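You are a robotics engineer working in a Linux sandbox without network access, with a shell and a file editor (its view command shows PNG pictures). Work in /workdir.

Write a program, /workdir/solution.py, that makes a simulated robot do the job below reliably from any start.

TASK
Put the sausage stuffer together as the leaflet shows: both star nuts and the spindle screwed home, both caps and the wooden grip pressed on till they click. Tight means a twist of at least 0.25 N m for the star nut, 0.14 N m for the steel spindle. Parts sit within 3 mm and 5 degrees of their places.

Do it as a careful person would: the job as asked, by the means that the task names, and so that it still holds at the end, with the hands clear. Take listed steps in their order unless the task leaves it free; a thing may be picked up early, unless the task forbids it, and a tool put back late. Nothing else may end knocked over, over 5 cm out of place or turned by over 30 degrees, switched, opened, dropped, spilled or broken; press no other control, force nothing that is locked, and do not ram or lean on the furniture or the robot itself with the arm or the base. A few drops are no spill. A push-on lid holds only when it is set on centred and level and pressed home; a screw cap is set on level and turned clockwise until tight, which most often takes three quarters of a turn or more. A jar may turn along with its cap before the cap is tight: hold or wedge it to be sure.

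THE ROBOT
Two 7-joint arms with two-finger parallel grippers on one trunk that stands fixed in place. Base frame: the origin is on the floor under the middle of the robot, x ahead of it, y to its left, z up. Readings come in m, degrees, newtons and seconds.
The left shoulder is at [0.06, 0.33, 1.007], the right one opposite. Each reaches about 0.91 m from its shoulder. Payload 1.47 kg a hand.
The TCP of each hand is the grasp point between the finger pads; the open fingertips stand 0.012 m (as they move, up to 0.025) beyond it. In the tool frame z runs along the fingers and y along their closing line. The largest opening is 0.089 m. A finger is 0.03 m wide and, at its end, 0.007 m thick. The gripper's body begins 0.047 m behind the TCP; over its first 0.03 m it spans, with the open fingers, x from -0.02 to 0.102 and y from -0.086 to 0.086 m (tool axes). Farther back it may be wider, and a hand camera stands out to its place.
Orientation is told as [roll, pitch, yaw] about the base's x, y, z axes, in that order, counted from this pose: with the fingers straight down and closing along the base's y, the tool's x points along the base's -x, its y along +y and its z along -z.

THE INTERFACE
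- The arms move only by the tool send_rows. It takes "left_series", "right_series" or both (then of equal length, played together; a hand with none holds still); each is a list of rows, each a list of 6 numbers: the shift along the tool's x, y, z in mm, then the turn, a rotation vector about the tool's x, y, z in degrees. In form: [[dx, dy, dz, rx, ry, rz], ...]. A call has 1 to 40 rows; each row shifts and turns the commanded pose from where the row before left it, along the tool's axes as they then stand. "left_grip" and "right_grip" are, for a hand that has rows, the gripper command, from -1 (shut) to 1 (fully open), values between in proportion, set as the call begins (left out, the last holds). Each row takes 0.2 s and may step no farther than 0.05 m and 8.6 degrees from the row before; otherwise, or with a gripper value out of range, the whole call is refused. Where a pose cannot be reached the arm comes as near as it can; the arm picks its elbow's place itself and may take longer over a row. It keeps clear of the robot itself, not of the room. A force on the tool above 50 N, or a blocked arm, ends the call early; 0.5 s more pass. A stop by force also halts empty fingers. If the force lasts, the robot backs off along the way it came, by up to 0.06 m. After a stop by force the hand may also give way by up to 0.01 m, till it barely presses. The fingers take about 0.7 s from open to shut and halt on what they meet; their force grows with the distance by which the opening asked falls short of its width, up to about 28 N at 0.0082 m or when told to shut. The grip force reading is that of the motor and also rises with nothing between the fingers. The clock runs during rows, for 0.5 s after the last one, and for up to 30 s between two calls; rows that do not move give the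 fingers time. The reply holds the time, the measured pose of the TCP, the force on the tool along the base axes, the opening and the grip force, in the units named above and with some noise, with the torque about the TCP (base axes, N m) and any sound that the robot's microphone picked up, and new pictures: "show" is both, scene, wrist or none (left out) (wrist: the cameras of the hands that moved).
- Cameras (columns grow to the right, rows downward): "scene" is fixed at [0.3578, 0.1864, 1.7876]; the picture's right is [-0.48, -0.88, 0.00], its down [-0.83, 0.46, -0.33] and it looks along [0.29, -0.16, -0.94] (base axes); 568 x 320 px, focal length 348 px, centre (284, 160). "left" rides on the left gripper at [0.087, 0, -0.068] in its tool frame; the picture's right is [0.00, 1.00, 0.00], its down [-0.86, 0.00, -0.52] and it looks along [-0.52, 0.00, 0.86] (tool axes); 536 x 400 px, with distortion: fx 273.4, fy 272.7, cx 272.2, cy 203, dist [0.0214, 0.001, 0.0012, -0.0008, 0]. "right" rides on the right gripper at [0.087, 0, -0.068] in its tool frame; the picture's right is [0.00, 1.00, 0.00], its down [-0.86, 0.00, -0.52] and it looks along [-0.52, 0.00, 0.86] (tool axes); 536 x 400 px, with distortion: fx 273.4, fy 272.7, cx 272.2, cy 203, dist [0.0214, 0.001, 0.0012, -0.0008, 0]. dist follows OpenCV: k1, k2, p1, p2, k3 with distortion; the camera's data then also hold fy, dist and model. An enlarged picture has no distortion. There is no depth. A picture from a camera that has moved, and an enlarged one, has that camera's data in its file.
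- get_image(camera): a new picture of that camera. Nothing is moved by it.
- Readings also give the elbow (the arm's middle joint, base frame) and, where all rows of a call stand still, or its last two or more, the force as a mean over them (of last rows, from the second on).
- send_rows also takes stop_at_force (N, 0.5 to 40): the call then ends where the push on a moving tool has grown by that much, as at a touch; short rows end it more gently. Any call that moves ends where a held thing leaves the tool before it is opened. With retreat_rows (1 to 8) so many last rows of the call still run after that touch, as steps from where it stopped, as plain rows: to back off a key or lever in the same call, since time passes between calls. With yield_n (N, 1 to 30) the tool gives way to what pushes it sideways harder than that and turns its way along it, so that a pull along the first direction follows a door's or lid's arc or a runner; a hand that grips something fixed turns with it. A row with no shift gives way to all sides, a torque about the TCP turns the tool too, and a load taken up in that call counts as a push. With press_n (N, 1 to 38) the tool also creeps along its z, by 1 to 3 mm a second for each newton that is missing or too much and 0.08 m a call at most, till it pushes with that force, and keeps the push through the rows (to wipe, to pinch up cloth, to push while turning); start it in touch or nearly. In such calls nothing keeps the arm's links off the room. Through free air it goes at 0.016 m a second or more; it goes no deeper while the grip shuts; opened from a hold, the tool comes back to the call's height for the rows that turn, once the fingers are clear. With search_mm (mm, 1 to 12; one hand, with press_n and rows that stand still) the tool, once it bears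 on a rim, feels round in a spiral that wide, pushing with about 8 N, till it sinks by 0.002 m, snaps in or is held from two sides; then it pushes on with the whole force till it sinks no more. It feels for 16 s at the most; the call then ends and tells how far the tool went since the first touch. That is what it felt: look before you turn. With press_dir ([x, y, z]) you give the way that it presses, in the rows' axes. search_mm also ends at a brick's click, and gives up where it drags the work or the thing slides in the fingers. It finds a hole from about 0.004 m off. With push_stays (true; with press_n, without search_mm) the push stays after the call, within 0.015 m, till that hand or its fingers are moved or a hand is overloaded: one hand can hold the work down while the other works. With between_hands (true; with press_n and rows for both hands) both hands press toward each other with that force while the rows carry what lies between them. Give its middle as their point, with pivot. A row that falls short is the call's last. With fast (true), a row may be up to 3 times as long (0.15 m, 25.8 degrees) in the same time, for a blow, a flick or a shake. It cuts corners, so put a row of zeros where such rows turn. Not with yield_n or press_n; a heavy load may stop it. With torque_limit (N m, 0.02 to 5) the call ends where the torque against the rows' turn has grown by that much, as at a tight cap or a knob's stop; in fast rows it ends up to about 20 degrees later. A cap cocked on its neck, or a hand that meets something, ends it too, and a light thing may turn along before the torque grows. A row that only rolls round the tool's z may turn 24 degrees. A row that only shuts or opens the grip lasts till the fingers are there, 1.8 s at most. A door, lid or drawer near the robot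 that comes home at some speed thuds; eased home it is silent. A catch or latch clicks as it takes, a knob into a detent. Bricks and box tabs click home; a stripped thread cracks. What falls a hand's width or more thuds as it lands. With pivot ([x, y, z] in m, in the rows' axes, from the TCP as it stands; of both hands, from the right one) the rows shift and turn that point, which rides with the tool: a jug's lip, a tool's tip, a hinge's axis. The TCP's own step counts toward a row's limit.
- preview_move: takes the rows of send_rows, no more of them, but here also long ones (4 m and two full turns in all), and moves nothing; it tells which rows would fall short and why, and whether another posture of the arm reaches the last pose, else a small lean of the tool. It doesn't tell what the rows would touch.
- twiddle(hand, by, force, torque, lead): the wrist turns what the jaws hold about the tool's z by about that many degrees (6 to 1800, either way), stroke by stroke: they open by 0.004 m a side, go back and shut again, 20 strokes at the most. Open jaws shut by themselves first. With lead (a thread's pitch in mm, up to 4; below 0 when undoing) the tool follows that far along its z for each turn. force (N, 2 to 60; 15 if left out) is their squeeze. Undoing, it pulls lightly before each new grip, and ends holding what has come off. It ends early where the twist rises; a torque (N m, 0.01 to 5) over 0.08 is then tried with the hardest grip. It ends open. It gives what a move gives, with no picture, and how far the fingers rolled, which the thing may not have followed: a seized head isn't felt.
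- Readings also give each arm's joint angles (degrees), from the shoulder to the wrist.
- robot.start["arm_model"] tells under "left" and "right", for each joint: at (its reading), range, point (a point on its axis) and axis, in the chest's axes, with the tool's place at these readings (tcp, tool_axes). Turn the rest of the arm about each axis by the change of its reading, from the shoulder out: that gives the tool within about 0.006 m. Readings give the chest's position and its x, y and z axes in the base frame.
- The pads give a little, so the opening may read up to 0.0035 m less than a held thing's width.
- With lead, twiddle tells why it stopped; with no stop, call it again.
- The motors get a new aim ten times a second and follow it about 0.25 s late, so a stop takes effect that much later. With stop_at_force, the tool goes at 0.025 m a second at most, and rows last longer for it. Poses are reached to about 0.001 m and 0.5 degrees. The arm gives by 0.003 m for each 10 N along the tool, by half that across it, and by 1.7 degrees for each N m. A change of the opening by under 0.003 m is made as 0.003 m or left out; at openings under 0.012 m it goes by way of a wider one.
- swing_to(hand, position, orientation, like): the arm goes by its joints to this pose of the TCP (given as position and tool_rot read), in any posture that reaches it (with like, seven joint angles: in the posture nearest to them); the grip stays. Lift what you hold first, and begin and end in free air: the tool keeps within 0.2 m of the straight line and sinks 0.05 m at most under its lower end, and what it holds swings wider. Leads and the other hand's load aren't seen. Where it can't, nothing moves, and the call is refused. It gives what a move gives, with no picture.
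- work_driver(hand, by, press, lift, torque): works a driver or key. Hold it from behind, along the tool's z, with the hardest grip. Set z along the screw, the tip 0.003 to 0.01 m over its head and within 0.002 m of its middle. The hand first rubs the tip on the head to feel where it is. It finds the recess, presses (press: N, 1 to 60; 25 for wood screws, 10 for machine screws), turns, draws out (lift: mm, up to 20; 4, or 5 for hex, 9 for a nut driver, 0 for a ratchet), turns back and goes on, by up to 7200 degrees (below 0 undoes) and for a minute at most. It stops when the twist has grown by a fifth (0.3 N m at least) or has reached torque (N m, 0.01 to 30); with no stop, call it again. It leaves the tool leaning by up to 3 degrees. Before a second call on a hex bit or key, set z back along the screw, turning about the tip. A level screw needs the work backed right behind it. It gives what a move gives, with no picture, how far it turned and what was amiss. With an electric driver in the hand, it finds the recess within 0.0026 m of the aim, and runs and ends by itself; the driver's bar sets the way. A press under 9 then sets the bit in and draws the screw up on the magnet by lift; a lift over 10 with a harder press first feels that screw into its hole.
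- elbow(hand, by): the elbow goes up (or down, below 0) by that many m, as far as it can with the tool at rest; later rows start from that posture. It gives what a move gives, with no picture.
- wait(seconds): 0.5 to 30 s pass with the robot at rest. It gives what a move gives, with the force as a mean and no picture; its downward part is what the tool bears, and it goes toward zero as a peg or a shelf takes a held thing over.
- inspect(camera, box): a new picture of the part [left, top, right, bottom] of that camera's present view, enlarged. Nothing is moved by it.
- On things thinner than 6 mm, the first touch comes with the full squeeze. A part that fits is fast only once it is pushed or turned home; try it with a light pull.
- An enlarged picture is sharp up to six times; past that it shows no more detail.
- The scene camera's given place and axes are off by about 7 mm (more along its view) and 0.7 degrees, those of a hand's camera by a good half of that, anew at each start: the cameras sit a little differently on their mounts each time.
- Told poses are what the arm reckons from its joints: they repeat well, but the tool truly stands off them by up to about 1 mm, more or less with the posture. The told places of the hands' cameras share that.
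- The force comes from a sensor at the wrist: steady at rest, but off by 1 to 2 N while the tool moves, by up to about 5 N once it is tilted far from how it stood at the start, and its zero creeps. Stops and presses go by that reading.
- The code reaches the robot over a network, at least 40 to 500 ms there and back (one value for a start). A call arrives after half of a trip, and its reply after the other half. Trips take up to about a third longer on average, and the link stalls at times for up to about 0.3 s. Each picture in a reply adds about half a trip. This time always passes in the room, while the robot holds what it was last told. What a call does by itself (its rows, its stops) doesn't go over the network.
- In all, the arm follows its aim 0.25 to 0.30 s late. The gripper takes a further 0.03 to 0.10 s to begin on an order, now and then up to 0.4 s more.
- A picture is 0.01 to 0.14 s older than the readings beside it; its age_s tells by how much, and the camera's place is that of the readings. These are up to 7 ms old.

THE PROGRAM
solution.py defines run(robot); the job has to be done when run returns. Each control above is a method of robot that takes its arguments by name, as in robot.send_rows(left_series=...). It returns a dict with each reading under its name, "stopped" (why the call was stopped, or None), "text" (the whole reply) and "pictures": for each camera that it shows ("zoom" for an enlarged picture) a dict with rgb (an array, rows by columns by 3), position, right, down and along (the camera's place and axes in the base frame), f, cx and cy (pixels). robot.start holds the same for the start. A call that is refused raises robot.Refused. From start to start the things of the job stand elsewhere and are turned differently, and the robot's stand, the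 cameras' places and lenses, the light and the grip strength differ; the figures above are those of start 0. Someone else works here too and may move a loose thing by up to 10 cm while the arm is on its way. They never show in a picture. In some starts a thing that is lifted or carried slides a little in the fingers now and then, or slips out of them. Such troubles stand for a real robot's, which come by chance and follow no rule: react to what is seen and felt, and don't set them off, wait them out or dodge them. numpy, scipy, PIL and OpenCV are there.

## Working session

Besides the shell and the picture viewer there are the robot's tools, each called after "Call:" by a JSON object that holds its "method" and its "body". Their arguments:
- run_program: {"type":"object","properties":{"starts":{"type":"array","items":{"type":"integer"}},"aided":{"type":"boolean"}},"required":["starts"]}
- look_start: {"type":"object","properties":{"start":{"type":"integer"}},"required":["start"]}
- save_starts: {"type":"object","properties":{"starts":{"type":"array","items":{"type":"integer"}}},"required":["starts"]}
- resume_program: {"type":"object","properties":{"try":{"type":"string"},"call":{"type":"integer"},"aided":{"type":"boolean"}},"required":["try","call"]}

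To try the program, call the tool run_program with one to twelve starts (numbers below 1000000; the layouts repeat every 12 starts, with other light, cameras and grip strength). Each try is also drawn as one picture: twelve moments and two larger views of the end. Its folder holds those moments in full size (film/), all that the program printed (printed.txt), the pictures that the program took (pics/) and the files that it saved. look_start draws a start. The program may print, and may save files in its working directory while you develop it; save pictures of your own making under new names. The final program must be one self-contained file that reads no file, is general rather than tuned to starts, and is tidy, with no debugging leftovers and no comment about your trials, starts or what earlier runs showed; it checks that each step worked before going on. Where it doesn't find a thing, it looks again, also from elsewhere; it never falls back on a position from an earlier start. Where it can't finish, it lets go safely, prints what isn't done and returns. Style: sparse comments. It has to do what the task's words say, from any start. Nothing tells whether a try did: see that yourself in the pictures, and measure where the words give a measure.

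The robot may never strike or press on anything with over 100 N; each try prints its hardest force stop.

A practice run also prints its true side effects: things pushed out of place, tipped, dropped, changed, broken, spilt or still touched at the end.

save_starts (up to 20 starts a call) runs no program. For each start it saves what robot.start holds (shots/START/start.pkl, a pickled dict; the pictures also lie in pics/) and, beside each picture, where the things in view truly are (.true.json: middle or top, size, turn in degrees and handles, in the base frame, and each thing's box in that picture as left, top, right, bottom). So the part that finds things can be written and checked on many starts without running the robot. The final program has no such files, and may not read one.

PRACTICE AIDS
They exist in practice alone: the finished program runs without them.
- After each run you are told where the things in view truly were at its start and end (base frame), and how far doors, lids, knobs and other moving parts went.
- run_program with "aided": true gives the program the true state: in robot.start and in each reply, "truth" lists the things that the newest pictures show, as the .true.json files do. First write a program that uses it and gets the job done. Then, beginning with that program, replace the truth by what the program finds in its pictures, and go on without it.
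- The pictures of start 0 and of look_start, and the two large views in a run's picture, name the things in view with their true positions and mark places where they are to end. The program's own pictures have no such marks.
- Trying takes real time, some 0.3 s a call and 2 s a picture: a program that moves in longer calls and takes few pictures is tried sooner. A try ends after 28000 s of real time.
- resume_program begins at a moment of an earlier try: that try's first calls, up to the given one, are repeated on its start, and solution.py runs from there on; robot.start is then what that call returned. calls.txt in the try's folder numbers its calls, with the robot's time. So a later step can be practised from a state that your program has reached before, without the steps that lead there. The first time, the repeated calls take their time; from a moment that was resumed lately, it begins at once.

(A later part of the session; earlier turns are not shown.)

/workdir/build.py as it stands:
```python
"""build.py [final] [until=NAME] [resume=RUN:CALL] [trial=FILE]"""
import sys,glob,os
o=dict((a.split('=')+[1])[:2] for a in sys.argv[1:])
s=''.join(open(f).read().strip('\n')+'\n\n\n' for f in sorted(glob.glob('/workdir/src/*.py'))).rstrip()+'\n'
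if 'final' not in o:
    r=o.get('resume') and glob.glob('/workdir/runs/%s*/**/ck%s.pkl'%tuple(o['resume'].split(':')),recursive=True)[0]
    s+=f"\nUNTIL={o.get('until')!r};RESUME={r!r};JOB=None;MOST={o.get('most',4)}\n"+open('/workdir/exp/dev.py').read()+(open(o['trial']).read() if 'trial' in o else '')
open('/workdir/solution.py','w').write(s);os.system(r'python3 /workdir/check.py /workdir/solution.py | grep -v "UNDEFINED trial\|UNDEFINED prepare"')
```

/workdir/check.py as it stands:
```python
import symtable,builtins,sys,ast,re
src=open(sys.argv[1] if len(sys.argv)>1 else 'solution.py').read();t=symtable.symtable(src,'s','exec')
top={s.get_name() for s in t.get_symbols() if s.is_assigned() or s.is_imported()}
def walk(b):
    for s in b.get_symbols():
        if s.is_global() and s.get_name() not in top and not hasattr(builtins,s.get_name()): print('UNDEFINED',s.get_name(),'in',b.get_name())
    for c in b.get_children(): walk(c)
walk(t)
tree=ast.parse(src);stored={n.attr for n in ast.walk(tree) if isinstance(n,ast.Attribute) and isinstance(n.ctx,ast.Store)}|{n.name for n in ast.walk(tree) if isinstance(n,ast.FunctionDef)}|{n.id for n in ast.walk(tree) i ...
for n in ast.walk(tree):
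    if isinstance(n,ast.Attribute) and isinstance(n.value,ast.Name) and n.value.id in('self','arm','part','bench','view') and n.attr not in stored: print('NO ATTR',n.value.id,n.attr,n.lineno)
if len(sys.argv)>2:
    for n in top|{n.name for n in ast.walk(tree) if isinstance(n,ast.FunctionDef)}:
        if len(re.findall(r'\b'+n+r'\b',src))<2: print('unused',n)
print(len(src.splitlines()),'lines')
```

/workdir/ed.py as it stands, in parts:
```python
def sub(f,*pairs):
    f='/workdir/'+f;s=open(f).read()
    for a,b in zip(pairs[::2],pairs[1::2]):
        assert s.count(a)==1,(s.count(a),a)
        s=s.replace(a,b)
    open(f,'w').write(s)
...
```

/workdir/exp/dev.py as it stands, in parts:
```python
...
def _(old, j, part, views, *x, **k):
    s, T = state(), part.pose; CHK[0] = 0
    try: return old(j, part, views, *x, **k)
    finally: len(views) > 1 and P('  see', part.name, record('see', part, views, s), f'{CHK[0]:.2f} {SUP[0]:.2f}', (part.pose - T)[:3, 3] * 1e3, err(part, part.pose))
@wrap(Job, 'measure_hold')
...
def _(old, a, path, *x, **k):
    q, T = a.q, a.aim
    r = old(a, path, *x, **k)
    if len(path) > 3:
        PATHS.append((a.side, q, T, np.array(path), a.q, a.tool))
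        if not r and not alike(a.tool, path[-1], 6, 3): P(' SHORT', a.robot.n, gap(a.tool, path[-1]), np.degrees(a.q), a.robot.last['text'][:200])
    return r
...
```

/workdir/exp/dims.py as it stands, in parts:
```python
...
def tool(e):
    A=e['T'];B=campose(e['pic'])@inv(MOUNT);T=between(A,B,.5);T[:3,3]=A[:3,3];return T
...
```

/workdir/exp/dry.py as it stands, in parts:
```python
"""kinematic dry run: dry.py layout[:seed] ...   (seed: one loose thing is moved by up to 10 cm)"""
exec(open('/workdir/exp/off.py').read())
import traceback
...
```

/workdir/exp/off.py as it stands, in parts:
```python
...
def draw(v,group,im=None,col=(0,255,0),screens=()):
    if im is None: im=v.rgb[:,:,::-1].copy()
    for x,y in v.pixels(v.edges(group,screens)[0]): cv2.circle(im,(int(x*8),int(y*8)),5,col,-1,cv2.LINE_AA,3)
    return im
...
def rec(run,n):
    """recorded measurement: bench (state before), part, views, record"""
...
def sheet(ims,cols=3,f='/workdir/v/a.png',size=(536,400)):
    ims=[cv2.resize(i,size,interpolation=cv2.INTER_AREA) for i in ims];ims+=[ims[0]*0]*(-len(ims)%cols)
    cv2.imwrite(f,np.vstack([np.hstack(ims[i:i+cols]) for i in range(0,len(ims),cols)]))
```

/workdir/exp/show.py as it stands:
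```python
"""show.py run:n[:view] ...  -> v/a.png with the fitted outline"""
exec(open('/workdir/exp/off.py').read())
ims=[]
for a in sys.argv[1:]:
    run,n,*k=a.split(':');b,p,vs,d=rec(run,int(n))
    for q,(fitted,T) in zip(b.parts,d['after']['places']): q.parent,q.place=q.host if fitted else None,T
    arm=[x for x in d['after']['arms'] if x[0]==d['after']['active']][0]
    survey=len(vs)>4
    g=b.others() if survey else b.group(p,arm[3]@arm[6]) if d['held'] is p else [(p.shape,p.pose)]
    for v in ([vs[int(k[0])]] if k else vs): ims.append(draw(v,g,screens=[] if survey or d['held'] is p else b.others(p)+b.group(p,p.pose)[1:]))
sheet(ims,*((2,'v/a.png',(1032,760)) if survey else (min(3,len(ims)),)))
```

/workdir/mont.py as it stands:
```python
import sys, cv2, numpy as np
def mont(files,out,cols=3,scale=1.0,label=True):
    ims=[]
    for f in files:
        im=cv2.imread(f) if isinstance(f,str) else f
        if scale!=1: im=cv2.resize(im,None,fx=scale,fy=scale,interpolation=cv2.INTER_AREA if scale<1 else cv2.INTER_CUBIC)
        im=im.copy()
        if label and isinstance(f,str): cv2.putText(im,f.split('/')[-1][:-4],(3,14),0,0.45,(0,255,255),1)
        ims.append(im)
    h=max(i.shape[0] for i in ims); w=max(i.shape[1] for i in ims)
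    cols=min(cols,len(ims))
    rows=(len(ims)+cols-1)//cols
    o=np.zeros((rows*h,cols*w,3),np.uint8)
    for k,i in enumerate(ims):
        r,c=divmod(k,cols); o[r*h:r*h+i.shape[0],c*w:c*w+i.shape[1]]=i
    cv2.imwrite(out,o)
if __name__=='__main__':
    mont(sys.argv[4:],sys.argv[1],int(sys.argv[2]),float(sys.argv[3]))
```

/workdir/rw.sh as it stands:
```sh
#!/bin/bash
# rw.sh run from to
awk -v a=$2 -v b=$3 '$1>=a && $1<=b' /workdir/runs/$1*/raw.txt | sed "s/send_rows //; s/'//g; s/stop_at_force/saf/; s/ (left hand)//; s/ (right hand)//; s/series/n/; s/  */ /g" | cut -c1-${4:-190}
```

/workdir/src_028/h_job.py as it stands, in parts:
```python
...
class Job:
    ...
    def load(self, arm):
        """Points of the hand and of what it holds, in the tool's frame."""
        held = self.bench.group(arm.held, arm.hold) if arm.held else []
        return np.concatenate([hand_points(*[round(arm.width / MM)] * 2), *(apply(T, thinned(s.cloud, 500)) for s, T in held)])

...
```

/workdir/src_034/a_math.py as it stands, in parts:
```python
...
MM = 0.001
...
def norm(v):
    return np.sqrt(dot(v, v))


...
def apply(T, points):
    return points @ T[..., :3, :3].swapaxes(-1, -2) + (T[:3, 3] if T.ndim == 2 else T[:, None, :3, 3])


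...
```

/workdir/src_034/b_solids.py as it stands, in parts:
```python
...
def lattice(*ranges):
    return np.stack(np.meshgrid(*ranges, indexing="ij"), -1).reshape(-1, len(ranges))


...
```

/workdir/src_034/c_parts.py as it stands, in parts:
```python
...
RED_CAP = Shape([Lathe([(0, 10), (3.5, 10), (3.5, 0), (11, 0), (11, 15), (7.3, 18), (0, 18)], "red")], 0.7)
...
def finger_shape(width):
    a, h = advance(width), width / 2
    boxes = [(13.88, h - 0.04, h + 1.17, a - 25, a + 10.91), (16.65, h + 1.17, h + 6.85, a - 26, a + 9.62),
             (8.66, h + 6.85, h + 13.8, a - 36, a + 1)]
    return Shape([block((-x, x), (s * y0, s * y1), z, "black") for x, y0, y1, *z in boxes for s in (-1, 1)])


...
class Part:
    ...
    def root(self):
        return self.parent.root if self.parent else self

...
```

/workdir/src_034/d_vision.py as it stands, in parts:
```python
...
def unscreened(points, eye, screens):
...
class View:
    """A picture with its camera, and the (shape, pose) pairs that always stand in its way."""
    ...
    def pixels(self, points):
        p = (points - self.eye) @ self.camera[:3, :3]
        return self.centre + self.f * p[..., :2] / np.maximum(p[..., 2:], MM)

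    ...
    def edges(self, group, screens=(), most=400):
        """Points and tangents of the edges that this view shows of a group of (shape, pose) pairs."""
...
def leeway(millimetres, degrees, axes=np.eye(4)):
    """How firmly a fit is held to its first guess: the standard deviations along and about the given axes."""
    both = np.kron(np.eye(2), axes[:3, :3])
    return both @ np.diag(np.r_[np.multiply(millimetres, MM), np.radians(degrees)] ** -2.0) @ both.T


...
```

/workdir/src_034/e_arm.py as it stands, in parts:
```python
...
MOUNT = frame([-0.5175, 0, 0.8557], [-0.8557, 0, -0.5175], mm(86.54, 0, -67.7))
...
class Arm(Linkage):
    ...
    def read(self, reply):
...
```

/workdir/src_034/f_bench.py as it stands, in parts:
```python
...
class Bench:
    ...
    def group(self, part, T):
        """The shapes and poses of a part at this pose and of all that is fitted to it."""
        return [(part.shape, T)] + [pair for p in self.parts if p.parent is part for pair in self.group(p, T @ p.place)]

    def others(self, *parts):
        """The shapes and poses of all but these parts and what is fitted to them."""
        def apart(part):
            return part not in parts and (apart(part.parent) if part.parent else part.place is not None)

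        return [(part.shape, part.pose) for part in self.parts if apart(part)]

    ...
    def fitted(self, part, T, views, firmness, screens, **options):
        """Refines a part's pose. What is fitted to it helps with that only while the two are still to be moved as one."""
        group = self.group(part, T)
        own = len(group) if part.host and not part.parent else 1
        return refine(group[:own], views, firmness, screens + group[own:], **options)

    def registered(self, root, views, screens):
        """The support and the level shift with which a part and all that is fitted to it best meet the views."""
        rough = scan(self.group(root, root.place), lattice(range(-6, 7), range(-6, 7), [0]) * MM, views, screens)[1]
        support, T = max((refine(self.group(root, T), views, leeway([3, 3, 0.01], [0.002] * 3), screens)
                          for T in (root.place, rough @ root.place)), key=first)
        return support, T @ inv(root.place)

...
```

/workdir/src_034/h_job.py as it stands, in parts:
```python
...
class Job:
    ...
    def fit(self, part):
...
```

View /workdir/v/a.png

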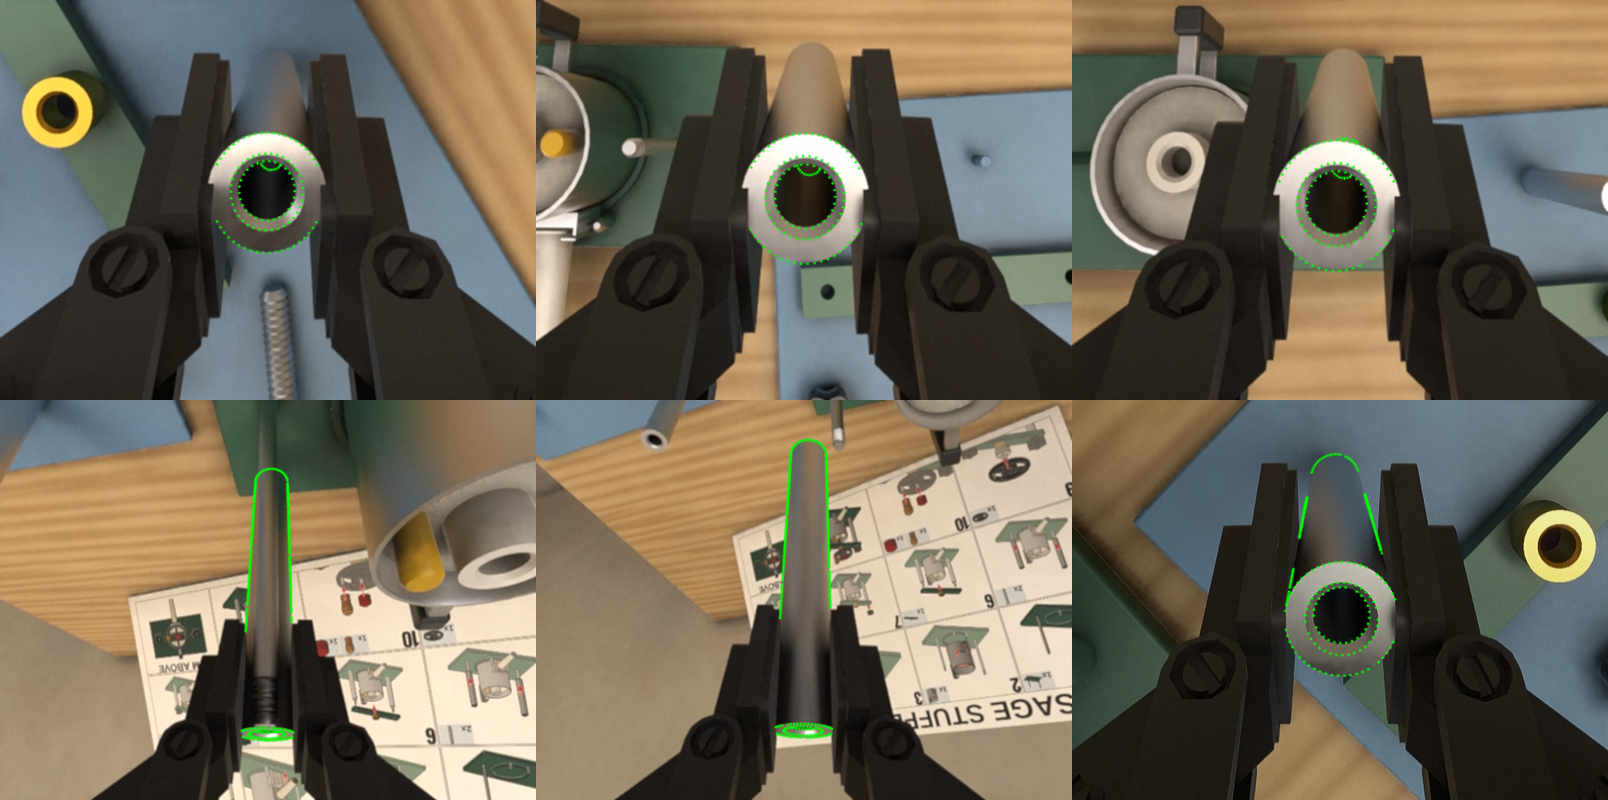

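```bash
cd /workdir && export OMP_NUM_THREADS=1 OPENBLAS_NUM_THREADS=1 && ./rw.sh 034_start192 836 868 200; python3 exp/show.py 034_start192:45 034_start192:47 034_start192:53:1; python3 - <<'E'
import pickle,numpy as np
np.set_printoptions(precision=1,suppress=True,linewidth=200)
P=pickle.load(open('/workdir/runs/034_start192/paths.pkl','rb'))
for i,(s,q,T,path,q2,T2) in enumerate(P):
    if i>len(P)-36 and s=='right': print(i,np.degrees(q),len(path),np.degrees(q2),T2[:3,3]*1e3,path[-1][:3,3]*1e3)
E
```

```text
836 wait {seconds: 0.5} t1600 [ 578.6 -110.6 788.6] F [-0.5 0.2 -0.4] Mz 0.0 w 48.1 g 0.1 
838 {n: 1} t1602 [ 579.1 -110.8 778.7] F [-0.8 0.3 -0.3] Mz -0.01 w 48.1 g 0.1 
839 {n: 7, saf: 8} t1604 [ 578.9 -110.6 759.2] F [-0.7 0.3 -0.5] Mz -0.02 w 48.1 g 0.1 
840 {n: 1, grip: -1.0} t1605 [ 578.4 -109.7 759.9] F [-0.6 0.4 -0.4] Mz -0.01 w 38.3 g 25.9 
841 wait {seconds: 0.5} t1606 [ 578.4 -109.7 759.9] F [-0.5 0.4 -0.4] Mz -0.01 w 38.3 g 26.1 
842 {n: 6, saf: 14} t1608 [ 578.7 -110. 784.8] F [-0.4 0.2 -0.9] Mz -0.01 w 38.3 g 26.5 
843 wait {seconds: 0.5} t1609 [ 578.6 -109.9 784.5] F [-0.3 0.2 -0.9] Mz -0.01 w 38.3 g 25.5 
845 {n: 33} t1617 [707.9 -23.5 974.8] F [-0.3 0.3 -0.7] Mz -0.02 w 38.3 g 25.9 
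846 wait {seconds: 0.5} t1618 [707.6 -23.2 974.7] F [-0.6 0.4 -0.5] Mz -0.03 w 38.3 g 26.2 
848 wait {seconds: 0.5} t1620 [707.6 -23.2 974.7] F [-0.4 0.3 -0.9] Mz -0.03 w 38.3 g 25.7 
850 {n: 6} t1622 [750.9 -28.8 951.1] F [-0.7 0.3 -1. ] Mz -0.04 w 38.3 g 26.1 
851 wait {seconds: 0.5} t1623 [750.6 -28.7 951.6] F [-0.7 0.4 -0.9] Mz -0.04 w 38.3 g 26.4 
853 wait {seconds: 0.5} t1625 [750.6 -28.6 951.5] F [-0.5 0.4 -0.8] Mz -0.03 w 38.3 g 25.8 
855 {n: 6, saf: 8} t1628 [751.9 -28.9 925.3] F [-0.3 0.6 -1. ] Mz -0.04 w 38.3 g 25.9 
856 {n: 6, saf: 4, yield_n: 2} t1629 [752.6 -28.2 918.2] F [-0.2 0.6 -0.4] Mz -0.04 w 38.3 g 26.6 row 6: TOUCH 
857 {n: 11, torque_limit: 0.3} t1632 [752.6 -28.9 917.9] F [-0.6 -0.7 0.5] Mz -0.06 w 38.9 g 25.6 
858 {n: 1} t1632 [752.7 -28.8 917.9] F [-0.8 -0.2 -4.9] Mz -0.04 w 38.3 g 26.1 
859 {n: 1} t1633 [752.6 -28.8 917.9] F [-1.6 -0.6 -0.7] Mz -0.02 w 38.3 g 26.3 
860 {n: 1, grip: 0.08} t1634 [752.5 -27.9 916.6] F [-0.6 0.5 -0.5] Mz -0.02 w 48.1 g 0.2 
861 {n: 4} t1635 [751.5 -28.2 925.6] F [-0.7 0.4 -0.7] Mz -0.02 w 48.1 g 0.1 
862 {n: 1, grip: 0.08} t1640 [751.4 -28.1 925.5] F [-0.6 0.6 -0.7] Mz -0.04 w 48.1 g 0.0 
863 {n: 9} t1641 [751.1 -26.8 934.7] F [-0.6 0.4 -0.4] Mz -0.03 w 48.1 g 0.1 
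864 swing_to {hand: right, position: [0.71, -0.03, 1.1], orientation: [0.17, -39.98, 85.46], like: [18.05, 42.61, -10.89, 45.59, 46.2, 82.48, 102.92]} t1643 [ 706.8 -31. 1100.3] F [-0.5 0.1 -0.8] Mz -
865 {n: 10} t1646 [706. -29.5 978.4] F [-0.4 0.5 -0.3] Mz -0.04 w 48.3 g 0.1 
866 wait {seconds: 0.5} t1647 [706.1 -29.6 978.5] F [-0.6 0.2 -0.8] Mz -0.06 w 48.3 g 0.1 
868 {n: 1} t1648 [706.1 -29.6 978.5] F [-0.5 0.4 -0.8] Mz -0.06 w 48.3 g 0.0 
246 [  7.1 -28.2 -20.  118.7  -9.1  88.1   9.6] 27 [ 16.6   4.7   1.2 133.2 -32.5  24.5  44.2] [ 555.3 -189.7  883.5] [ 555.3 -189.4  883.1]
247 [ 16.6   4.8   1.2 133.1 -32.3  24.6  44. ] 10 [ 24.4  15.8   3.2 124.4 -40.2  26.8  60.4] [ 556.1 -100.1  843.3] [555.3 -99.4 843.1]
248 [ 24.4  15.8   3.2 124.5 -40.3  26.7  60.4] 14 [  4.6  28.2  11.5 104.8  13.7  58.2  52.1] [ 547.6 -141.   819.1] [ 547.7 -141.8  818.6]
249 [  4.6  28.2  11.5 104.8  13.6  58.2  52.1] 6 [ 7.7 37.9 11.2 94.7 12.3 58.  54.8] [ 578.6 -110.6  788.2] [ 579.2 -110.1  789. ]
250 [ 7.5 39.1 11.3 94.5 12.5 57.3 54.3] 7 [ 7.7 41.1 11.1 94.7 12.5 55.2 53.8] [ 578.9 -110.6  759.2] [ 579.  -110.   759.1]
251 [ 7.6 41.  11.3 94.9 12.8 55.  53.5] 6 [ 7.4 38.3 11.3 94.8 12.8 57.6 54.2] [ 578.7 -110.   784.8] [ 578.8 -110.   784.3]
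252 [ 7.4 38.4 11.3 94.8 12.8 57.6 54.1] 33 [ 34.7  36.3 -16.   72.8  19.1  53.3 153. ] [707.9 -23.5 974.8] [708.5 -22.1 974.8]
253 [ 34.7  36.2 -15.9  72.9  19.1  53.2 153. ] 6 [ 29.9  46.7 -14.6  59.3  21.   56.  151.9] [750.9 -28.8 951.1] [751.5 -28.5 952. ]
254 [ 30.   46.6 -14.6  59.4  21.   55.9 151.9] 6 [ 30.   48.  -14.3  61.1  21.3  53.3 150.8] [751.9 -28.9 925.3] [751.7 -28.7 925.1]
255 [ 30.   48.  -14.3  61.1  21.3  53.3 150.8] 6 [ 30.   48.5 -14.1  61.4  21.5  52.5 150.6] [752.6 -28.2 918.2] [751.7 -28.7 914.6]
256 [ 30.   48.5 -14.1  61.4  21.5  52.5 150.6] 11 [ 57.6  82.2 -98.   57.   89.8  80.3 175.4] [752.6 -28.9 917.9] [752.8 -29.4 916.7]
257 [ 57.9  82.4 -98.   57.   89.3  80.  175.3] 4 [  57.5   83.1 -101.1   56.5   91.7   82.2  175.6] [751.5 -28.2 925.6] [752.6 -28.6 948. ]
258 [  57.5   83.1 -101.1   56.5   91.7   82.2  175.6] 9 [  57.    82.1 -101.1   55.6   91.1   82.8  175.4] [751.1 -26.8 934.7] [ 715.6  -45.8 1100. ]
259 [ 17.5  42.6  -9.7  45.5  45.4  82.3 103.2] 10 [19.7 40.1 -8.4 68.  48.2 66.5 90.5] [706.  -29.5 978.4] [706.5 -30.4 978.5]
260 [19.8 40.1 -8.4 68.  48.1 66.5 90.5] 22 [ 26.   -0.7 -21.  115.1 -21.4  39.2  37.9] [ 634.6 -316.1 1047.5] [ 633.7 -316.7 1047.4]
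261 [ 25.9  -0.7 -21.  115.3 -21.5  39.   38.1] 12 [ 19.7  18.5  -9.4  92.   10.6  39.8 -15. ] [ 723.6 -183.5 1047.5] [ 723.7 -183.4 1047.8]
262 [ 19.7  18.4  -9.4  92.1  10.6  39.8 -14.9] 16 [ 45.4  10.1 -10.7 101.1 -21.9  46.   47.3] [ 594.1  -13.2 1048. ] [ 593.9  -13.  1047.9]
263 [ 45.3  10.1 -10.7 101.1 -21.8  46.   47.1] 34 [ 30.6 -34.7 -34.8 118.  -19.1  91.5  20.3] [ 379.1 -445.9 1108.1] [ 379.6 -446.2 1107.1]
268 [ 30.6 -34.7 -34.8 118.  -19.1  91.5  20.3] 21 [ 61.6   6.8 -70.1 111.2  31.2  42.2 -45.1] [ 649.3 -354.  1046.4] [ 649.8 -354.  1047. ]
269 [ 61.7   6.7 -70.1 111.3  31.1  42.1 -45. ] 15 [ 68.    0.2 -44.2 112.3 -28.2  48.4  59.1] [ 596.4 -161.6 1047.6] [ 596.6 -161.7 1047.9]
270 [ 68.    0.1 -44.2 112.4 -28.2  48.4  59. ] 14 [ 51.9  32.8 -32.3  75.7   3.7  46.7  26.6] [ 713.1  -18.1 1046.5] [ 713.1  -17.  1046.7]
271 [ 52.   32.7 -32.3  76.    3.7  46.5  26.6] 38 [ 40.4 -39.2 -40.  117.7 -24.   93.6  25.7] [ 379.7 -446.1 1106.9] [ 379.6 -446.2 1107.1]
```

View /workdir/v/a.png

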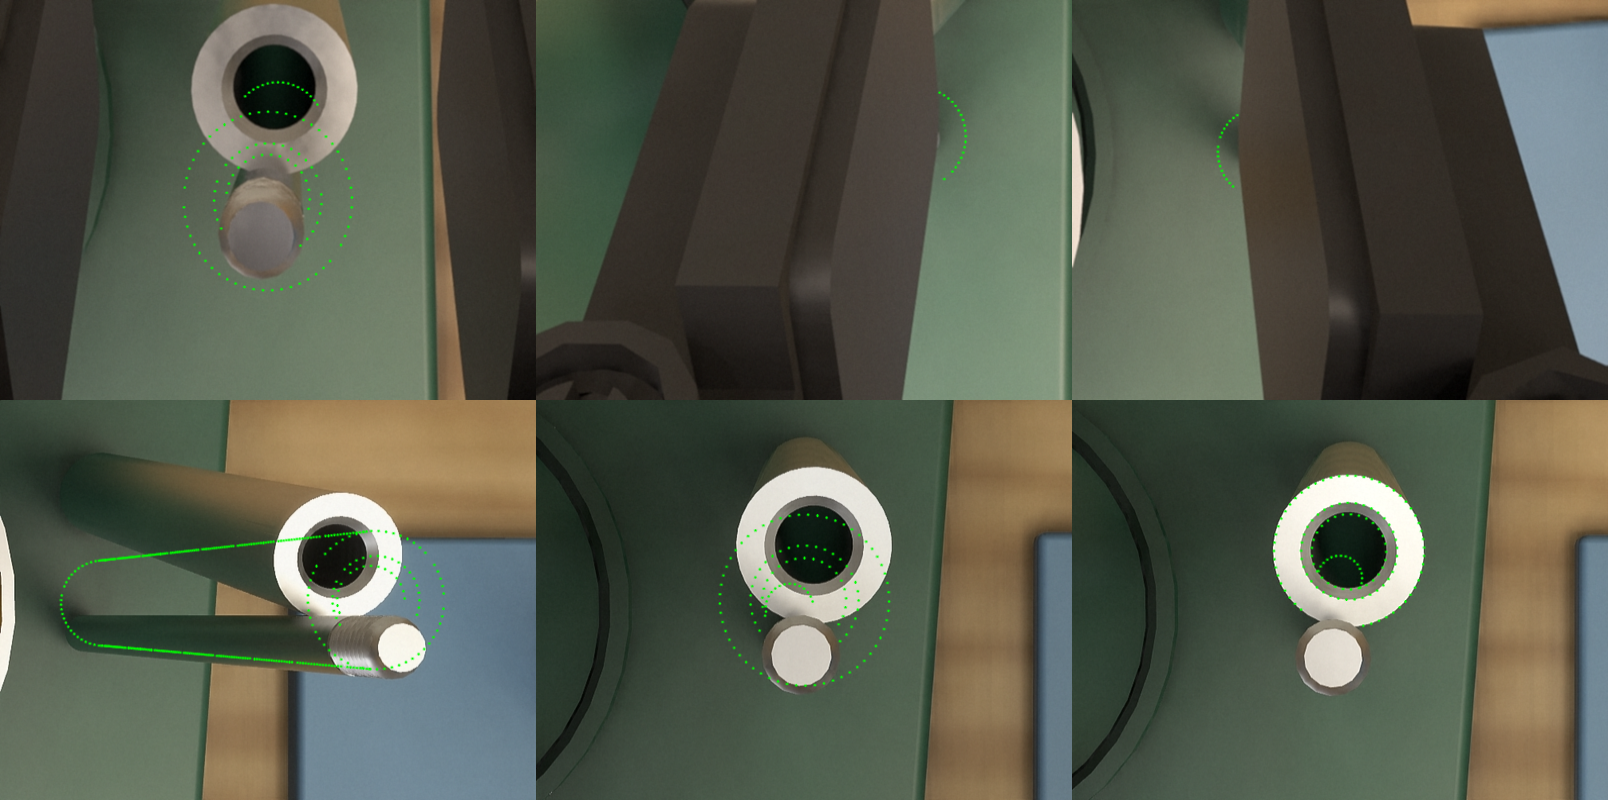

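```bash
cd /workdir && cat ed.py && python3 - <<'E'
from ed import *
sub('exp/dev.py',"""    try: return old(j, part, views, *x, **k)
    finally: len(views) > 1 and P(""","""    ok = False
    try: r = old(j, part, views, *x, **k); ok = True; return r
    finally: (len(views) > 1 or not ok) and P(""", "a.robot.last['text'][:200])", "[l for l in a.robot.last['text'].split('\\n') if not l.startswith(('left_', 'right_', 'clock', 'chest'))])")
E
python3 build.py resume=034_start195:893 most=0; cat > /tmp/t.py <<'E'
def trial(j, insert):
    j.fit(j.parts[12])
E
python3 build.py resume=034_start195:893 most=0 trial=/tmp/t.py
```

```text
def sub(f,*pairs):
    f='/workdir/'+f;s=open(f).read()
    for a,b in zip(pairs[::2],pairs[1::2]):
        assert s.count(a)==1,(s.count(a),a)
        s=s.replace(a,b)
    open(f,'w').write(s)
def method(f,text):
    """replaces (or appends before marker) the def with the same name"""
    import re
    f='/workdir/'+f;s=open(f).read();text=text.strip('\n')+'\n';ind,name=re.match(r'( *)def (\w+)',text).groups()
    m=re.search(r'^%sdef %s\(.*?\n(?=\n+ {0,%d}\S|\n*\Z)'%(ind,name,len(ind)),s,re.S|re.M);assert m,name
    open(f,'w').write(s[:m.start()]+text+s[m.end():])
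2067 lines
2069 lines
```

Call:
{"method": "resume_program", "body": {"try": "034_start195", "call": 893, "aided": true}}

```text
start 195: the program ran to its end; ended at 1886 s after 27 calls; force stops 0; side effects: stuffer cap is still touched; picture: runs/035_start195/film.png
truly, at the start (base frame, m): stuffer base middle [0.504, 0.512, 0.805], turned 59.0 degrees; filled canister middle [0.277, 0.708, 0.778], turned -45.0 degrees; white nozzle middle [0.22, 0.799, 0.745], turned -45.0 degrees; white piston middle [0.344, 0.599, 0.746], turned -63.0 degrees; green crossbar middle [0.636, 0.29, 0.744], turned -45.0 degrees; spacer tube middle [0.661, 0.371, 0.793], turned -45.0 degrees; spacer tube middle [0.711, 0.322, 0.793], turned -45.0 degrees; black handwheel middle [0.138, 0.711, 0.741], turned -45.0 degrees; star nut middle [0.688, 0.474, 0.73], turned 53.0 degrees; star nut middle [0.552, 0.29, 0.738], turned -105.0 degrees; yellow vent cap middle [0.82, 0.329, 0.733], turned 43.0 degrees; steel spindle middle [0.785, 0.219, 0.783], turned -45.0 degrees; red wheel cap middle [0.597, 0.146, 0.731], turned 127.0 degrees; wooden grip middle [0.684, 0.114, 0.748], turned -1.0 degrees; canister board middle [0.251, 0.682, 0.728], turned -45.0 degrees
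truly, at the end (base frame, m): stuffer base middle [0.504, 0.512, 0.805], turned 59.0 degrees; filled canister middle [0.493, 0.518, 0.786], turned 60.0 degrees; white nozzle middle [0.575, 0.307, 0.74], turned 52.0 degrees; white piston middle [0.503, 0.512, 0.824], turned 59.0 degrees; green crossbar middle [0.503, 0.512, 0.882], turned 59.0 degrees; spacer tube middle [0.544, 0.58, 0.801], turned -21.0 degrees; spacer tube middle [0.462, 0.444, 0.801], turned -7.0 degrees; black handwheel middle [0.138, 0.711, 0.741], turned -45.0 degrees; star nut middle [0.69, 0.485, 0.73], turned 57.0 degrees; star nut middle [0.55, 0.289, 0.738], turned -105.0 degrees; steel spindle middle [0.785, 0.219, 0.783], turned -45.0 degrees; red wheel cap middle [0.474, 0.495, 1.001], turned 131.0 degrees; wooden grip middle [0.684, 0.114, 0.748], turned -1.0 degrees; leaflet middle [0.675, 0.768, 0.853], turned -33.0 degrees; canister board middle [0.251, 0.682, 0.728], turned -45.0 degrees; press parts board middle [0.668, 0.265, 0.739], turned -45.0 degrees
```

```bash
cd /workdir && export OMP_NUM_THREADS=1 OPENBLAS_NUM_THREADS=1 && rm -rf runs/035* runs/033*; ls runs/034_start195/pics | wc -l; ls runs/034_start195/pics | tail -4; grep -c inspect runs/034_start195/calls.txt; awk '$1<=918' runs/034_start195/calls.txt | grep -c "inspect\|get_image"; sed -n '912,919p' runs/034_start195/calls.txt
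```

```text
698
997_zoom.json
997_zoom.png
998_zoom.json
998_zoom.png
345
235
912 1889.2 s inspect
913 1897.4 s send_rows
914 1898.7 s wait
915 1899.1 s inspect
916 1900.8 s wait
917 1901.1 s inspect
918 1902.8 s send_rows
919 1909.4 s send_rows
```

```bash
cd /workdir && export OMP_NUM_THREADS=1 OPENBLAS_NUM_THREADS=1 && ls runs/034_start195/pics | grep "^91\|^98" ; cat runs/034_start195/pics/917_zoom.json | head -c 700; ./rw.sh 034_start195 910 920
```

```text
910_zoom.json
910_zoom.png
911_zoom.json
911_zoom.png
912_zoom.json
912_zoom.png
915_zoom.json
915_zoom.png
918_zoom.json
918_zoom.png
982_zoom.json
982_zoom.png
988_zoom.json
988_zoom.png
989_zoom.json
989_zoom.png
910 wait {seconds: 0.5} t1886 [588.6 136.1 749.1] F [0. 0.9 1.7] Mz -0.02 w 21.6 g 27.8 
911 {n: 6, saf: 14} t1888 [588.7 137. 774.2] F [-0.1 0.6 1.4] Mz -0.01 w 21.6 g 28.1 
912 wait {seconds: 0.5} t1889 [588.7 137. 774.1] F [0. 0.7 1.5] Mz -0.02 w 21.6 g 28.4 
914 {n: 33} t1897 [ 537.5 524.9 1013.6] F [0.2 1. 1.2] Mz -0.06 w 21.6 g 28.0 
915 wait {seconds: 0.5} t1899 [ 537.6 524.7 1013.4] F [0.2 1. 1.3] Mz -0.07 w 21.6 g 27.5 
917 wait {seconds: 0.5} t1901 [ 537.6 524.7 1013.4] F [0.1 1. 1.5] Mz -0.05 w 21.6 g 28.2 
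919 {n: 1} t1903 [ 537.6 524.7 1013.4] F [0.1 0.9 1.2] Mz -0.05 w 21.6 g 27.9 
920 {n: 24} t1909 [610.4 294.1 792.8] F [-0.1 0.5 1.8] Mz -0.01 w 21.6 g 27.8 cat: runs/034_start195/pics/917_zoom.json: No such file or directory
```

```bash
cd /workdir && export OMP_NUM_THREADS=1 OPENBLAS_NUM_THREADS=1 && cat runs/034_start195/pics/918_zoom.json | tr -d ' \n' | head -c 600; echo; cat > /tmp/a.py <<'E'
exec(open('/workdir/exp/off.py').read())
b,p,vs,d=rec('034_start195',106)
v=vs[0];a=d['before']['arms'][0];tool=a[3]
j=json.load(open('runs/034_start195/pics/918_zoom.json'));rgb=cv2.imread('runs/034_start195/pics/918_zoom.png')[:,:,::-1].copy()
w=View(dict(rgb=rgb,f=j.get('f',j.get('fx')),cx=j['cx'],cy=j['cy']),v.camera,v.screens+[(RED_CAP,tool@a[6])],v.gains)
sp=b.parts[10];root=b.parts[0]
print('covers',len(w.edges([(sp.shape,sp.pose)],b.others(p))[0]),'whole',b.registered(root,[w],b.others(root,p)))
print(b.fitted(sp,sp.pose,[w],leeway([0.7, 0.7, 0.05], [0.05, 0.05, 3]),b.others(sp,p))[0])
sheet([draw(w,b.group(root,root.place)),draw(v,[(RED_CAP,tool@a[6])])],2,size=(800,600))
E
python3 /tmp/a.py
```

```text
{"position":[0.3452,0.7309,0.9531],"right":[0.6993,-0.7081,0.0979],"down":[-0.6946,-0.6407,0.3273],"along":[-0.169,-0.2969,-0.9398],"f":856.3,"cx":275.7,"cy":219.6,"age_s":0.113}
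covers 0 whole (0.0, array([[ 1.,  0.,  0.,  0.],
       [-0.,  1., -0.,  0.],
       [ 0.,  0.,  1.,  0.],
       [ 0.,  0.,  0.,  1.]]))
0.0
```

View /workdir/v/a.png

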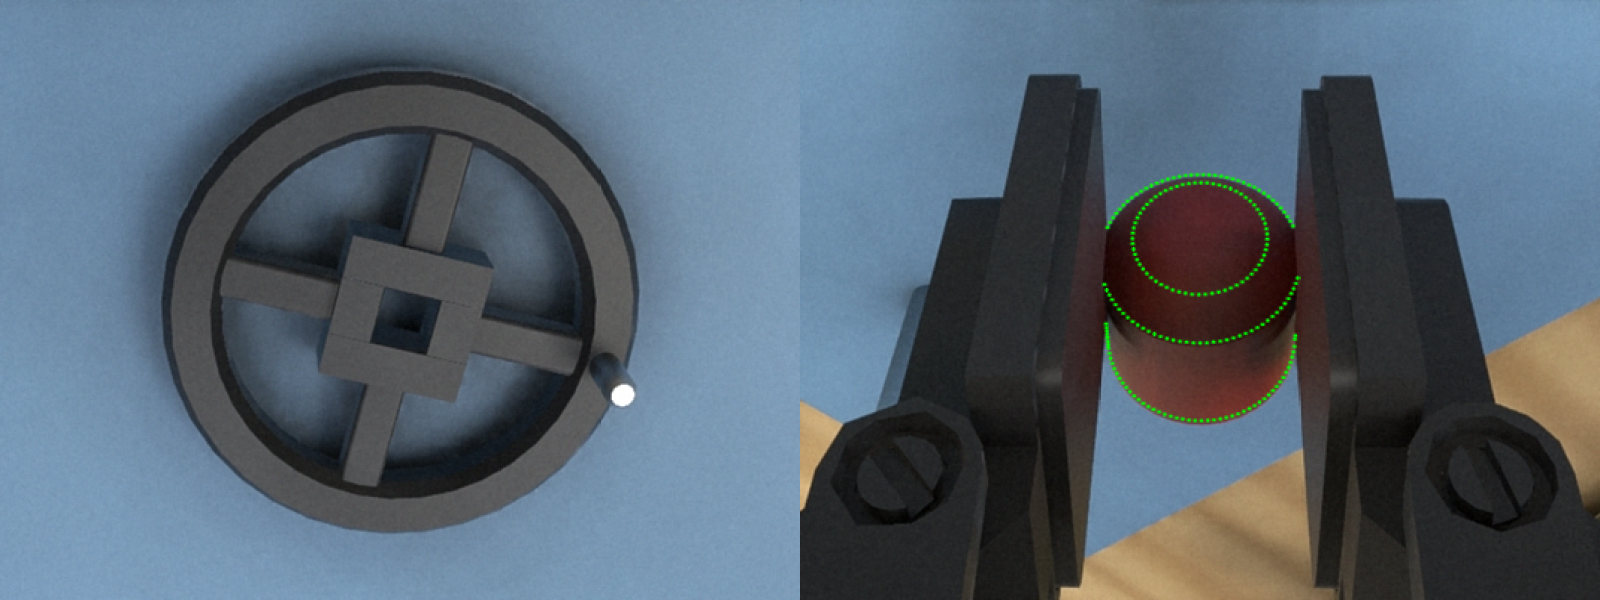

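```bash
cd /workdir && export OMP_NUM_THREADS=1 OPENBLAS_NUM_THREADS=1 && cat > /tmp/a.py <<'E'
exec(open('/workdir/exp/off.py').read())
ims=[]
for n in (105,111):
    b,p,vs,d=rec('034_start195',n)
    v=vs[0];a=d['after']['arms'][0];tool=a[3]
    fs=[f for f in sorted(glob.glob('runs/034_start195/pics/*_zoom.json'),key=lambda f:int(os.path.basename(f).split('_')[0])) if norm(np.array(json.load(open(f))['position'])-(tool@MOUNT)[:3,3])<.002];print(fs)
    f=fs[-1]
    j=json.load(open(f));rgb=cv2.imread(f[:-4]+'png')[:,:,::-1].copy()
    w=View(dict(rgb=rgb,f=j.get('f',j.get('fx')),cx=j['cx'],cy=j['cy']),v.camera,v.screens+[(RED_CAP,tool@a[6])],v.gains)
    sp=b.parts[10];root=b.parts[0]
    print('covers',len(w.edges([(sp.shape,sp.pose)],b.others(p))[0]),'whole',b.registered(root,[w],b.others(root,p)))
    print(b.fitted(sp,sp.pose,[w],leeway([0.7, 0.7, 0.05], [0.05, 0.05, 3]),b.others(sp,p))[0])
    ims.append(draw(w,b.group(root,root.place)))
sheet(ims,2,size=(800,600))
E
python3 /tmp/a.py
```

```text
['runs/034_start195/pics/976_zoom.json', 'runs/034_start195/pics/978_zoom.json']
covers 60 whole (np.float64(0.18963512824081008), array([[ 1.,  0.,  0., -0.],
       [-0.,  1., -0., -0.],
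       [-0.,  0.,  1.,  0.],
       [ 0.,  0.,  0.,  1.]]))
0.07451278006448299
['runs/034_start195/pics/1046_zoom.json', 'runs/034_start195/pics/1048_zoom.json']
covers 63 whole (np.float64(0.20777025658812925), array([[ 1.,  0.,  0.,  0.],
       [-0.,  1., -0.,  0.],
       [-0.,  0.,  1.,  0.],
       [ 0.,  0.,  0.,  1.]]))
0.07784887258441361
```

View /workdir/v/a.png

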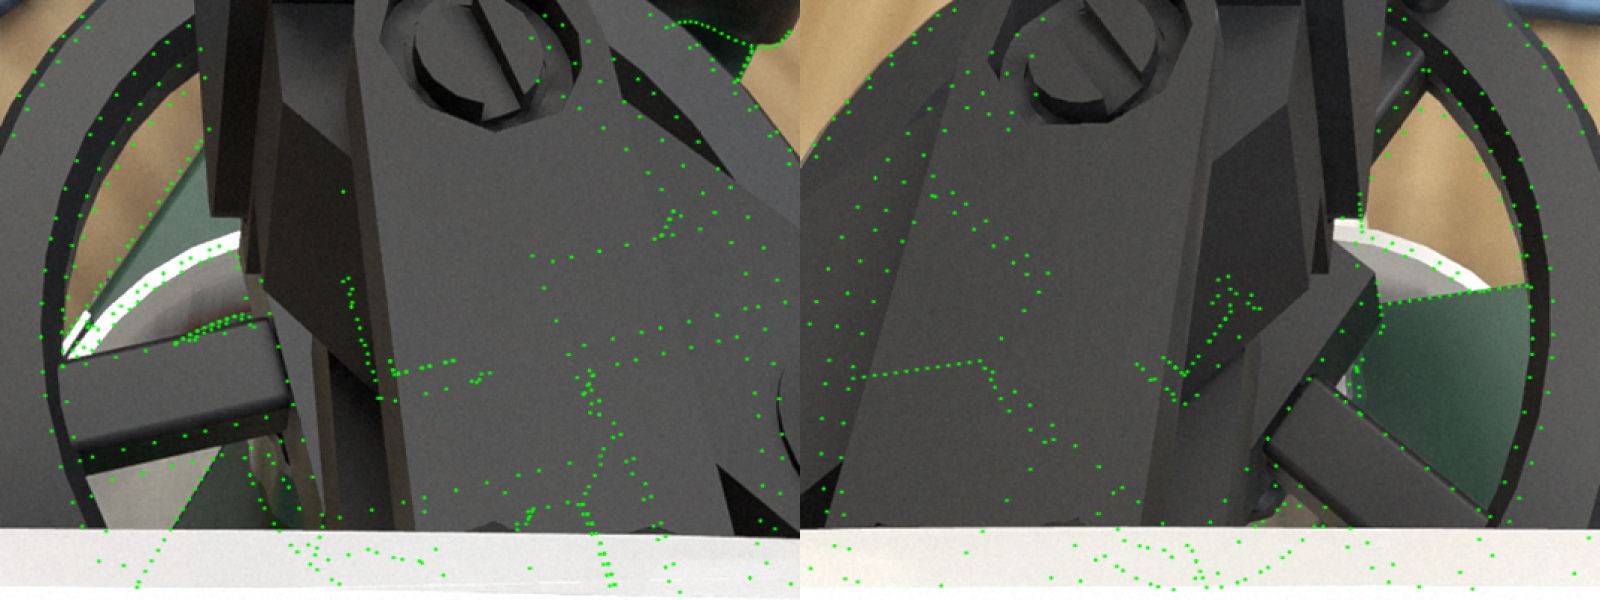

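```bash
cd /workdir && export OMP_NUM_THREADS=1 OPENBLAS_NUM_THREADS=1 && cat > /tmp/a.py <<'E'
exec(open('/workdir/exp/off.py').read())
best={}
for f in glob.glob('runs/034_*/r*_see.pkl')+glob.glob('runs/034_*/r*_hold.pkl')+glob.glob('runs/034_*/r*_over.pkl'):
    d=pickle.load(open(f,'rb'))
    for pic,cam,T,w in d['views']:
        k=int(w*1e3/10)
        if k not in best or pic['f']<best[k][0]['f']: best[k]=(pic,cam,T,w,f)
for k in sorted(best): print(k,best[k][0]['f'],best[k][3],best[k][4])
pickle.dump(best,open('data/wide.pkl','wb'))
E
python3 /tmp/a.py; cat > exp/fing.py <<'E'
exec(open('/workdir/exp/off.py').read())
best=pickle.load(open('data/wide.pkl','rb'));ims=[]
for k in sorted(best):
    pic,cam,T,w,f=best[k]
    if pic['f']>500: continue
    v=View(pic,cam);im=np.uint8(255*(v.rgb[:,:,::-1]/255)**.6).copy()
    uv=lattice(np.arange(400),np.arange(536))[:,::-1]
    pts=apply(cam,np.c_[(uv-v.centre)/v.f,np.ones(len(uv))]*.3)
    m=np.uint8(~unscreened(pts,v.eye,[(finger_shape(round(w*1e3,1)),T)]).reshape(400,536))
    im[cv2.morphologyEx(m,cv2.MORPH_GRADIENT,np.ones((2,2)))>0]=(0,255,0)
    cv2.putText(im,f'{w*1e3:.1f}',(5,20),0,.6,(0,0,255),2);ims.append(im)
sheet(ims[:6],3)
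E
python3 exp/fing.py
```

```text
0 333.8 0.0059 runs/034_start199/r082_hold.pkl
1 281.1 0.0175 runs/034_start194/r046_hold.pkl
2 281.1 0.0299 runs/034_start203/r053_hold.pkl
3 281.0 0.03 runs/034_start195/r062_hold.pkl
4 353.4 0.04 runs/034_start195/r061_see.pkl
8 281.1 0.0856 runs/034_start192/r007_see.pklTraceback (most recent call last):
  File "/workdir/exp/fing.py", line 10, in <module>
    im[cv2.morphologyEx(m,cv2.MORPH_GRADIENT,np.ones((2,2)))>0]=(0,255,0)
    ~~^^^^^^^^^^^^^^^^^^^^^^^^^^^^^^^^^^^^^^^^^^^^^^^^^^^^^^^^^
IndexError: boolean index did not match indexed array along axis 0; size of axis is 396 but size of corresponding boolean axis is 400
```

View /workdir/v/a.png

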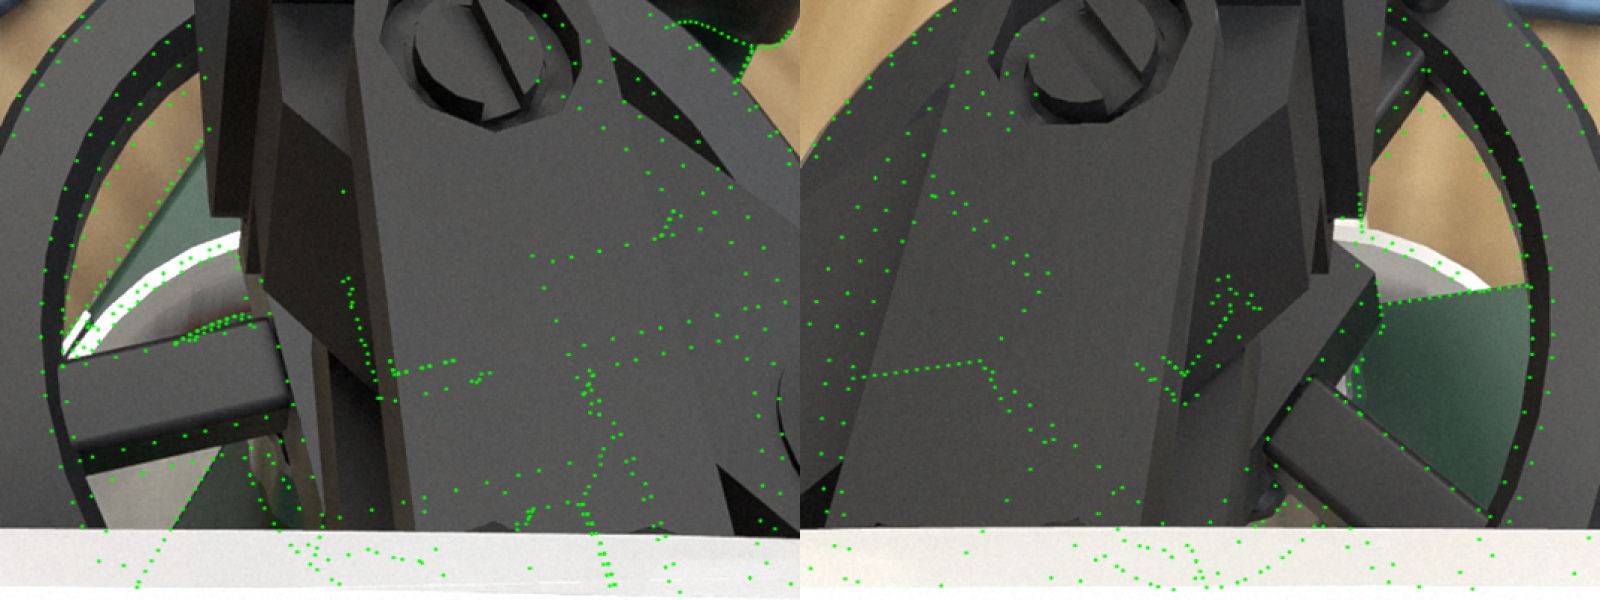

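```bash
cd /workdir && export OMP_NUM_THREADS=1 OPENBLAS_NUM_THREADS=1 && cat > exp/fing.py <<'E'
exec(open('/workdir/exp/off.py').read())
best=pickle.load(open('data/wide.pkl','rb'));ims=[]
for k in (0,1,3,8):
    pic,cam,T,w,f=best[k]
    v=View(pic,cam);im=np.uint8(255*(v.rgb[:,:,::-1]/255)**.55).copy();H,W=im.shape[:2]
    uv=lattice(np.arange(H),np.arange(W))[:,::-1]
    pts=apply(cam,np.c_[(uv-v.centre)/v.f,np.ones(len(uv))]*.3)
    m=np.uint8(~unscreened(pts,v.eye,[(finger_shape(round(w*1e3,1)),T)]).reshape(H,W))
    g=lattice(np.arange(30,-80,-.25),np.arange(-100,100,.25));P=apply(T,np.c_[np.full(len(g),19.5),g[:,1],g[:,0]]*MM)
    M=np.float32(v.pixels(P)).reshape(440,800,2);im=cv2.remap(im,M,None,cv2.INTER_CUBIC);m=cv2.remap(m,M,None,cv2.INTER_NEAREST)
    im[cv2.morphologyEx(m,cv2.MORPH_GRADIENT,np.ones((2,2)))>0]=(0,255,0)
    for y in range(-100,100,10):
        for z in range(-80,31,10): cv2.circle(im,((y+100)*4,(30-z)*4),3 if y%50==0 and z%50==0 else 1,(0,0,255),-1)
    cv2.putText(im,f'{w*1e3:.1f}',(5,20),0,.6,(0,0,255),2);ims.append(im)
sheet(ims,2,size=(800,440))
E
python3 exp/fing.py
```

```text
(no output)
```

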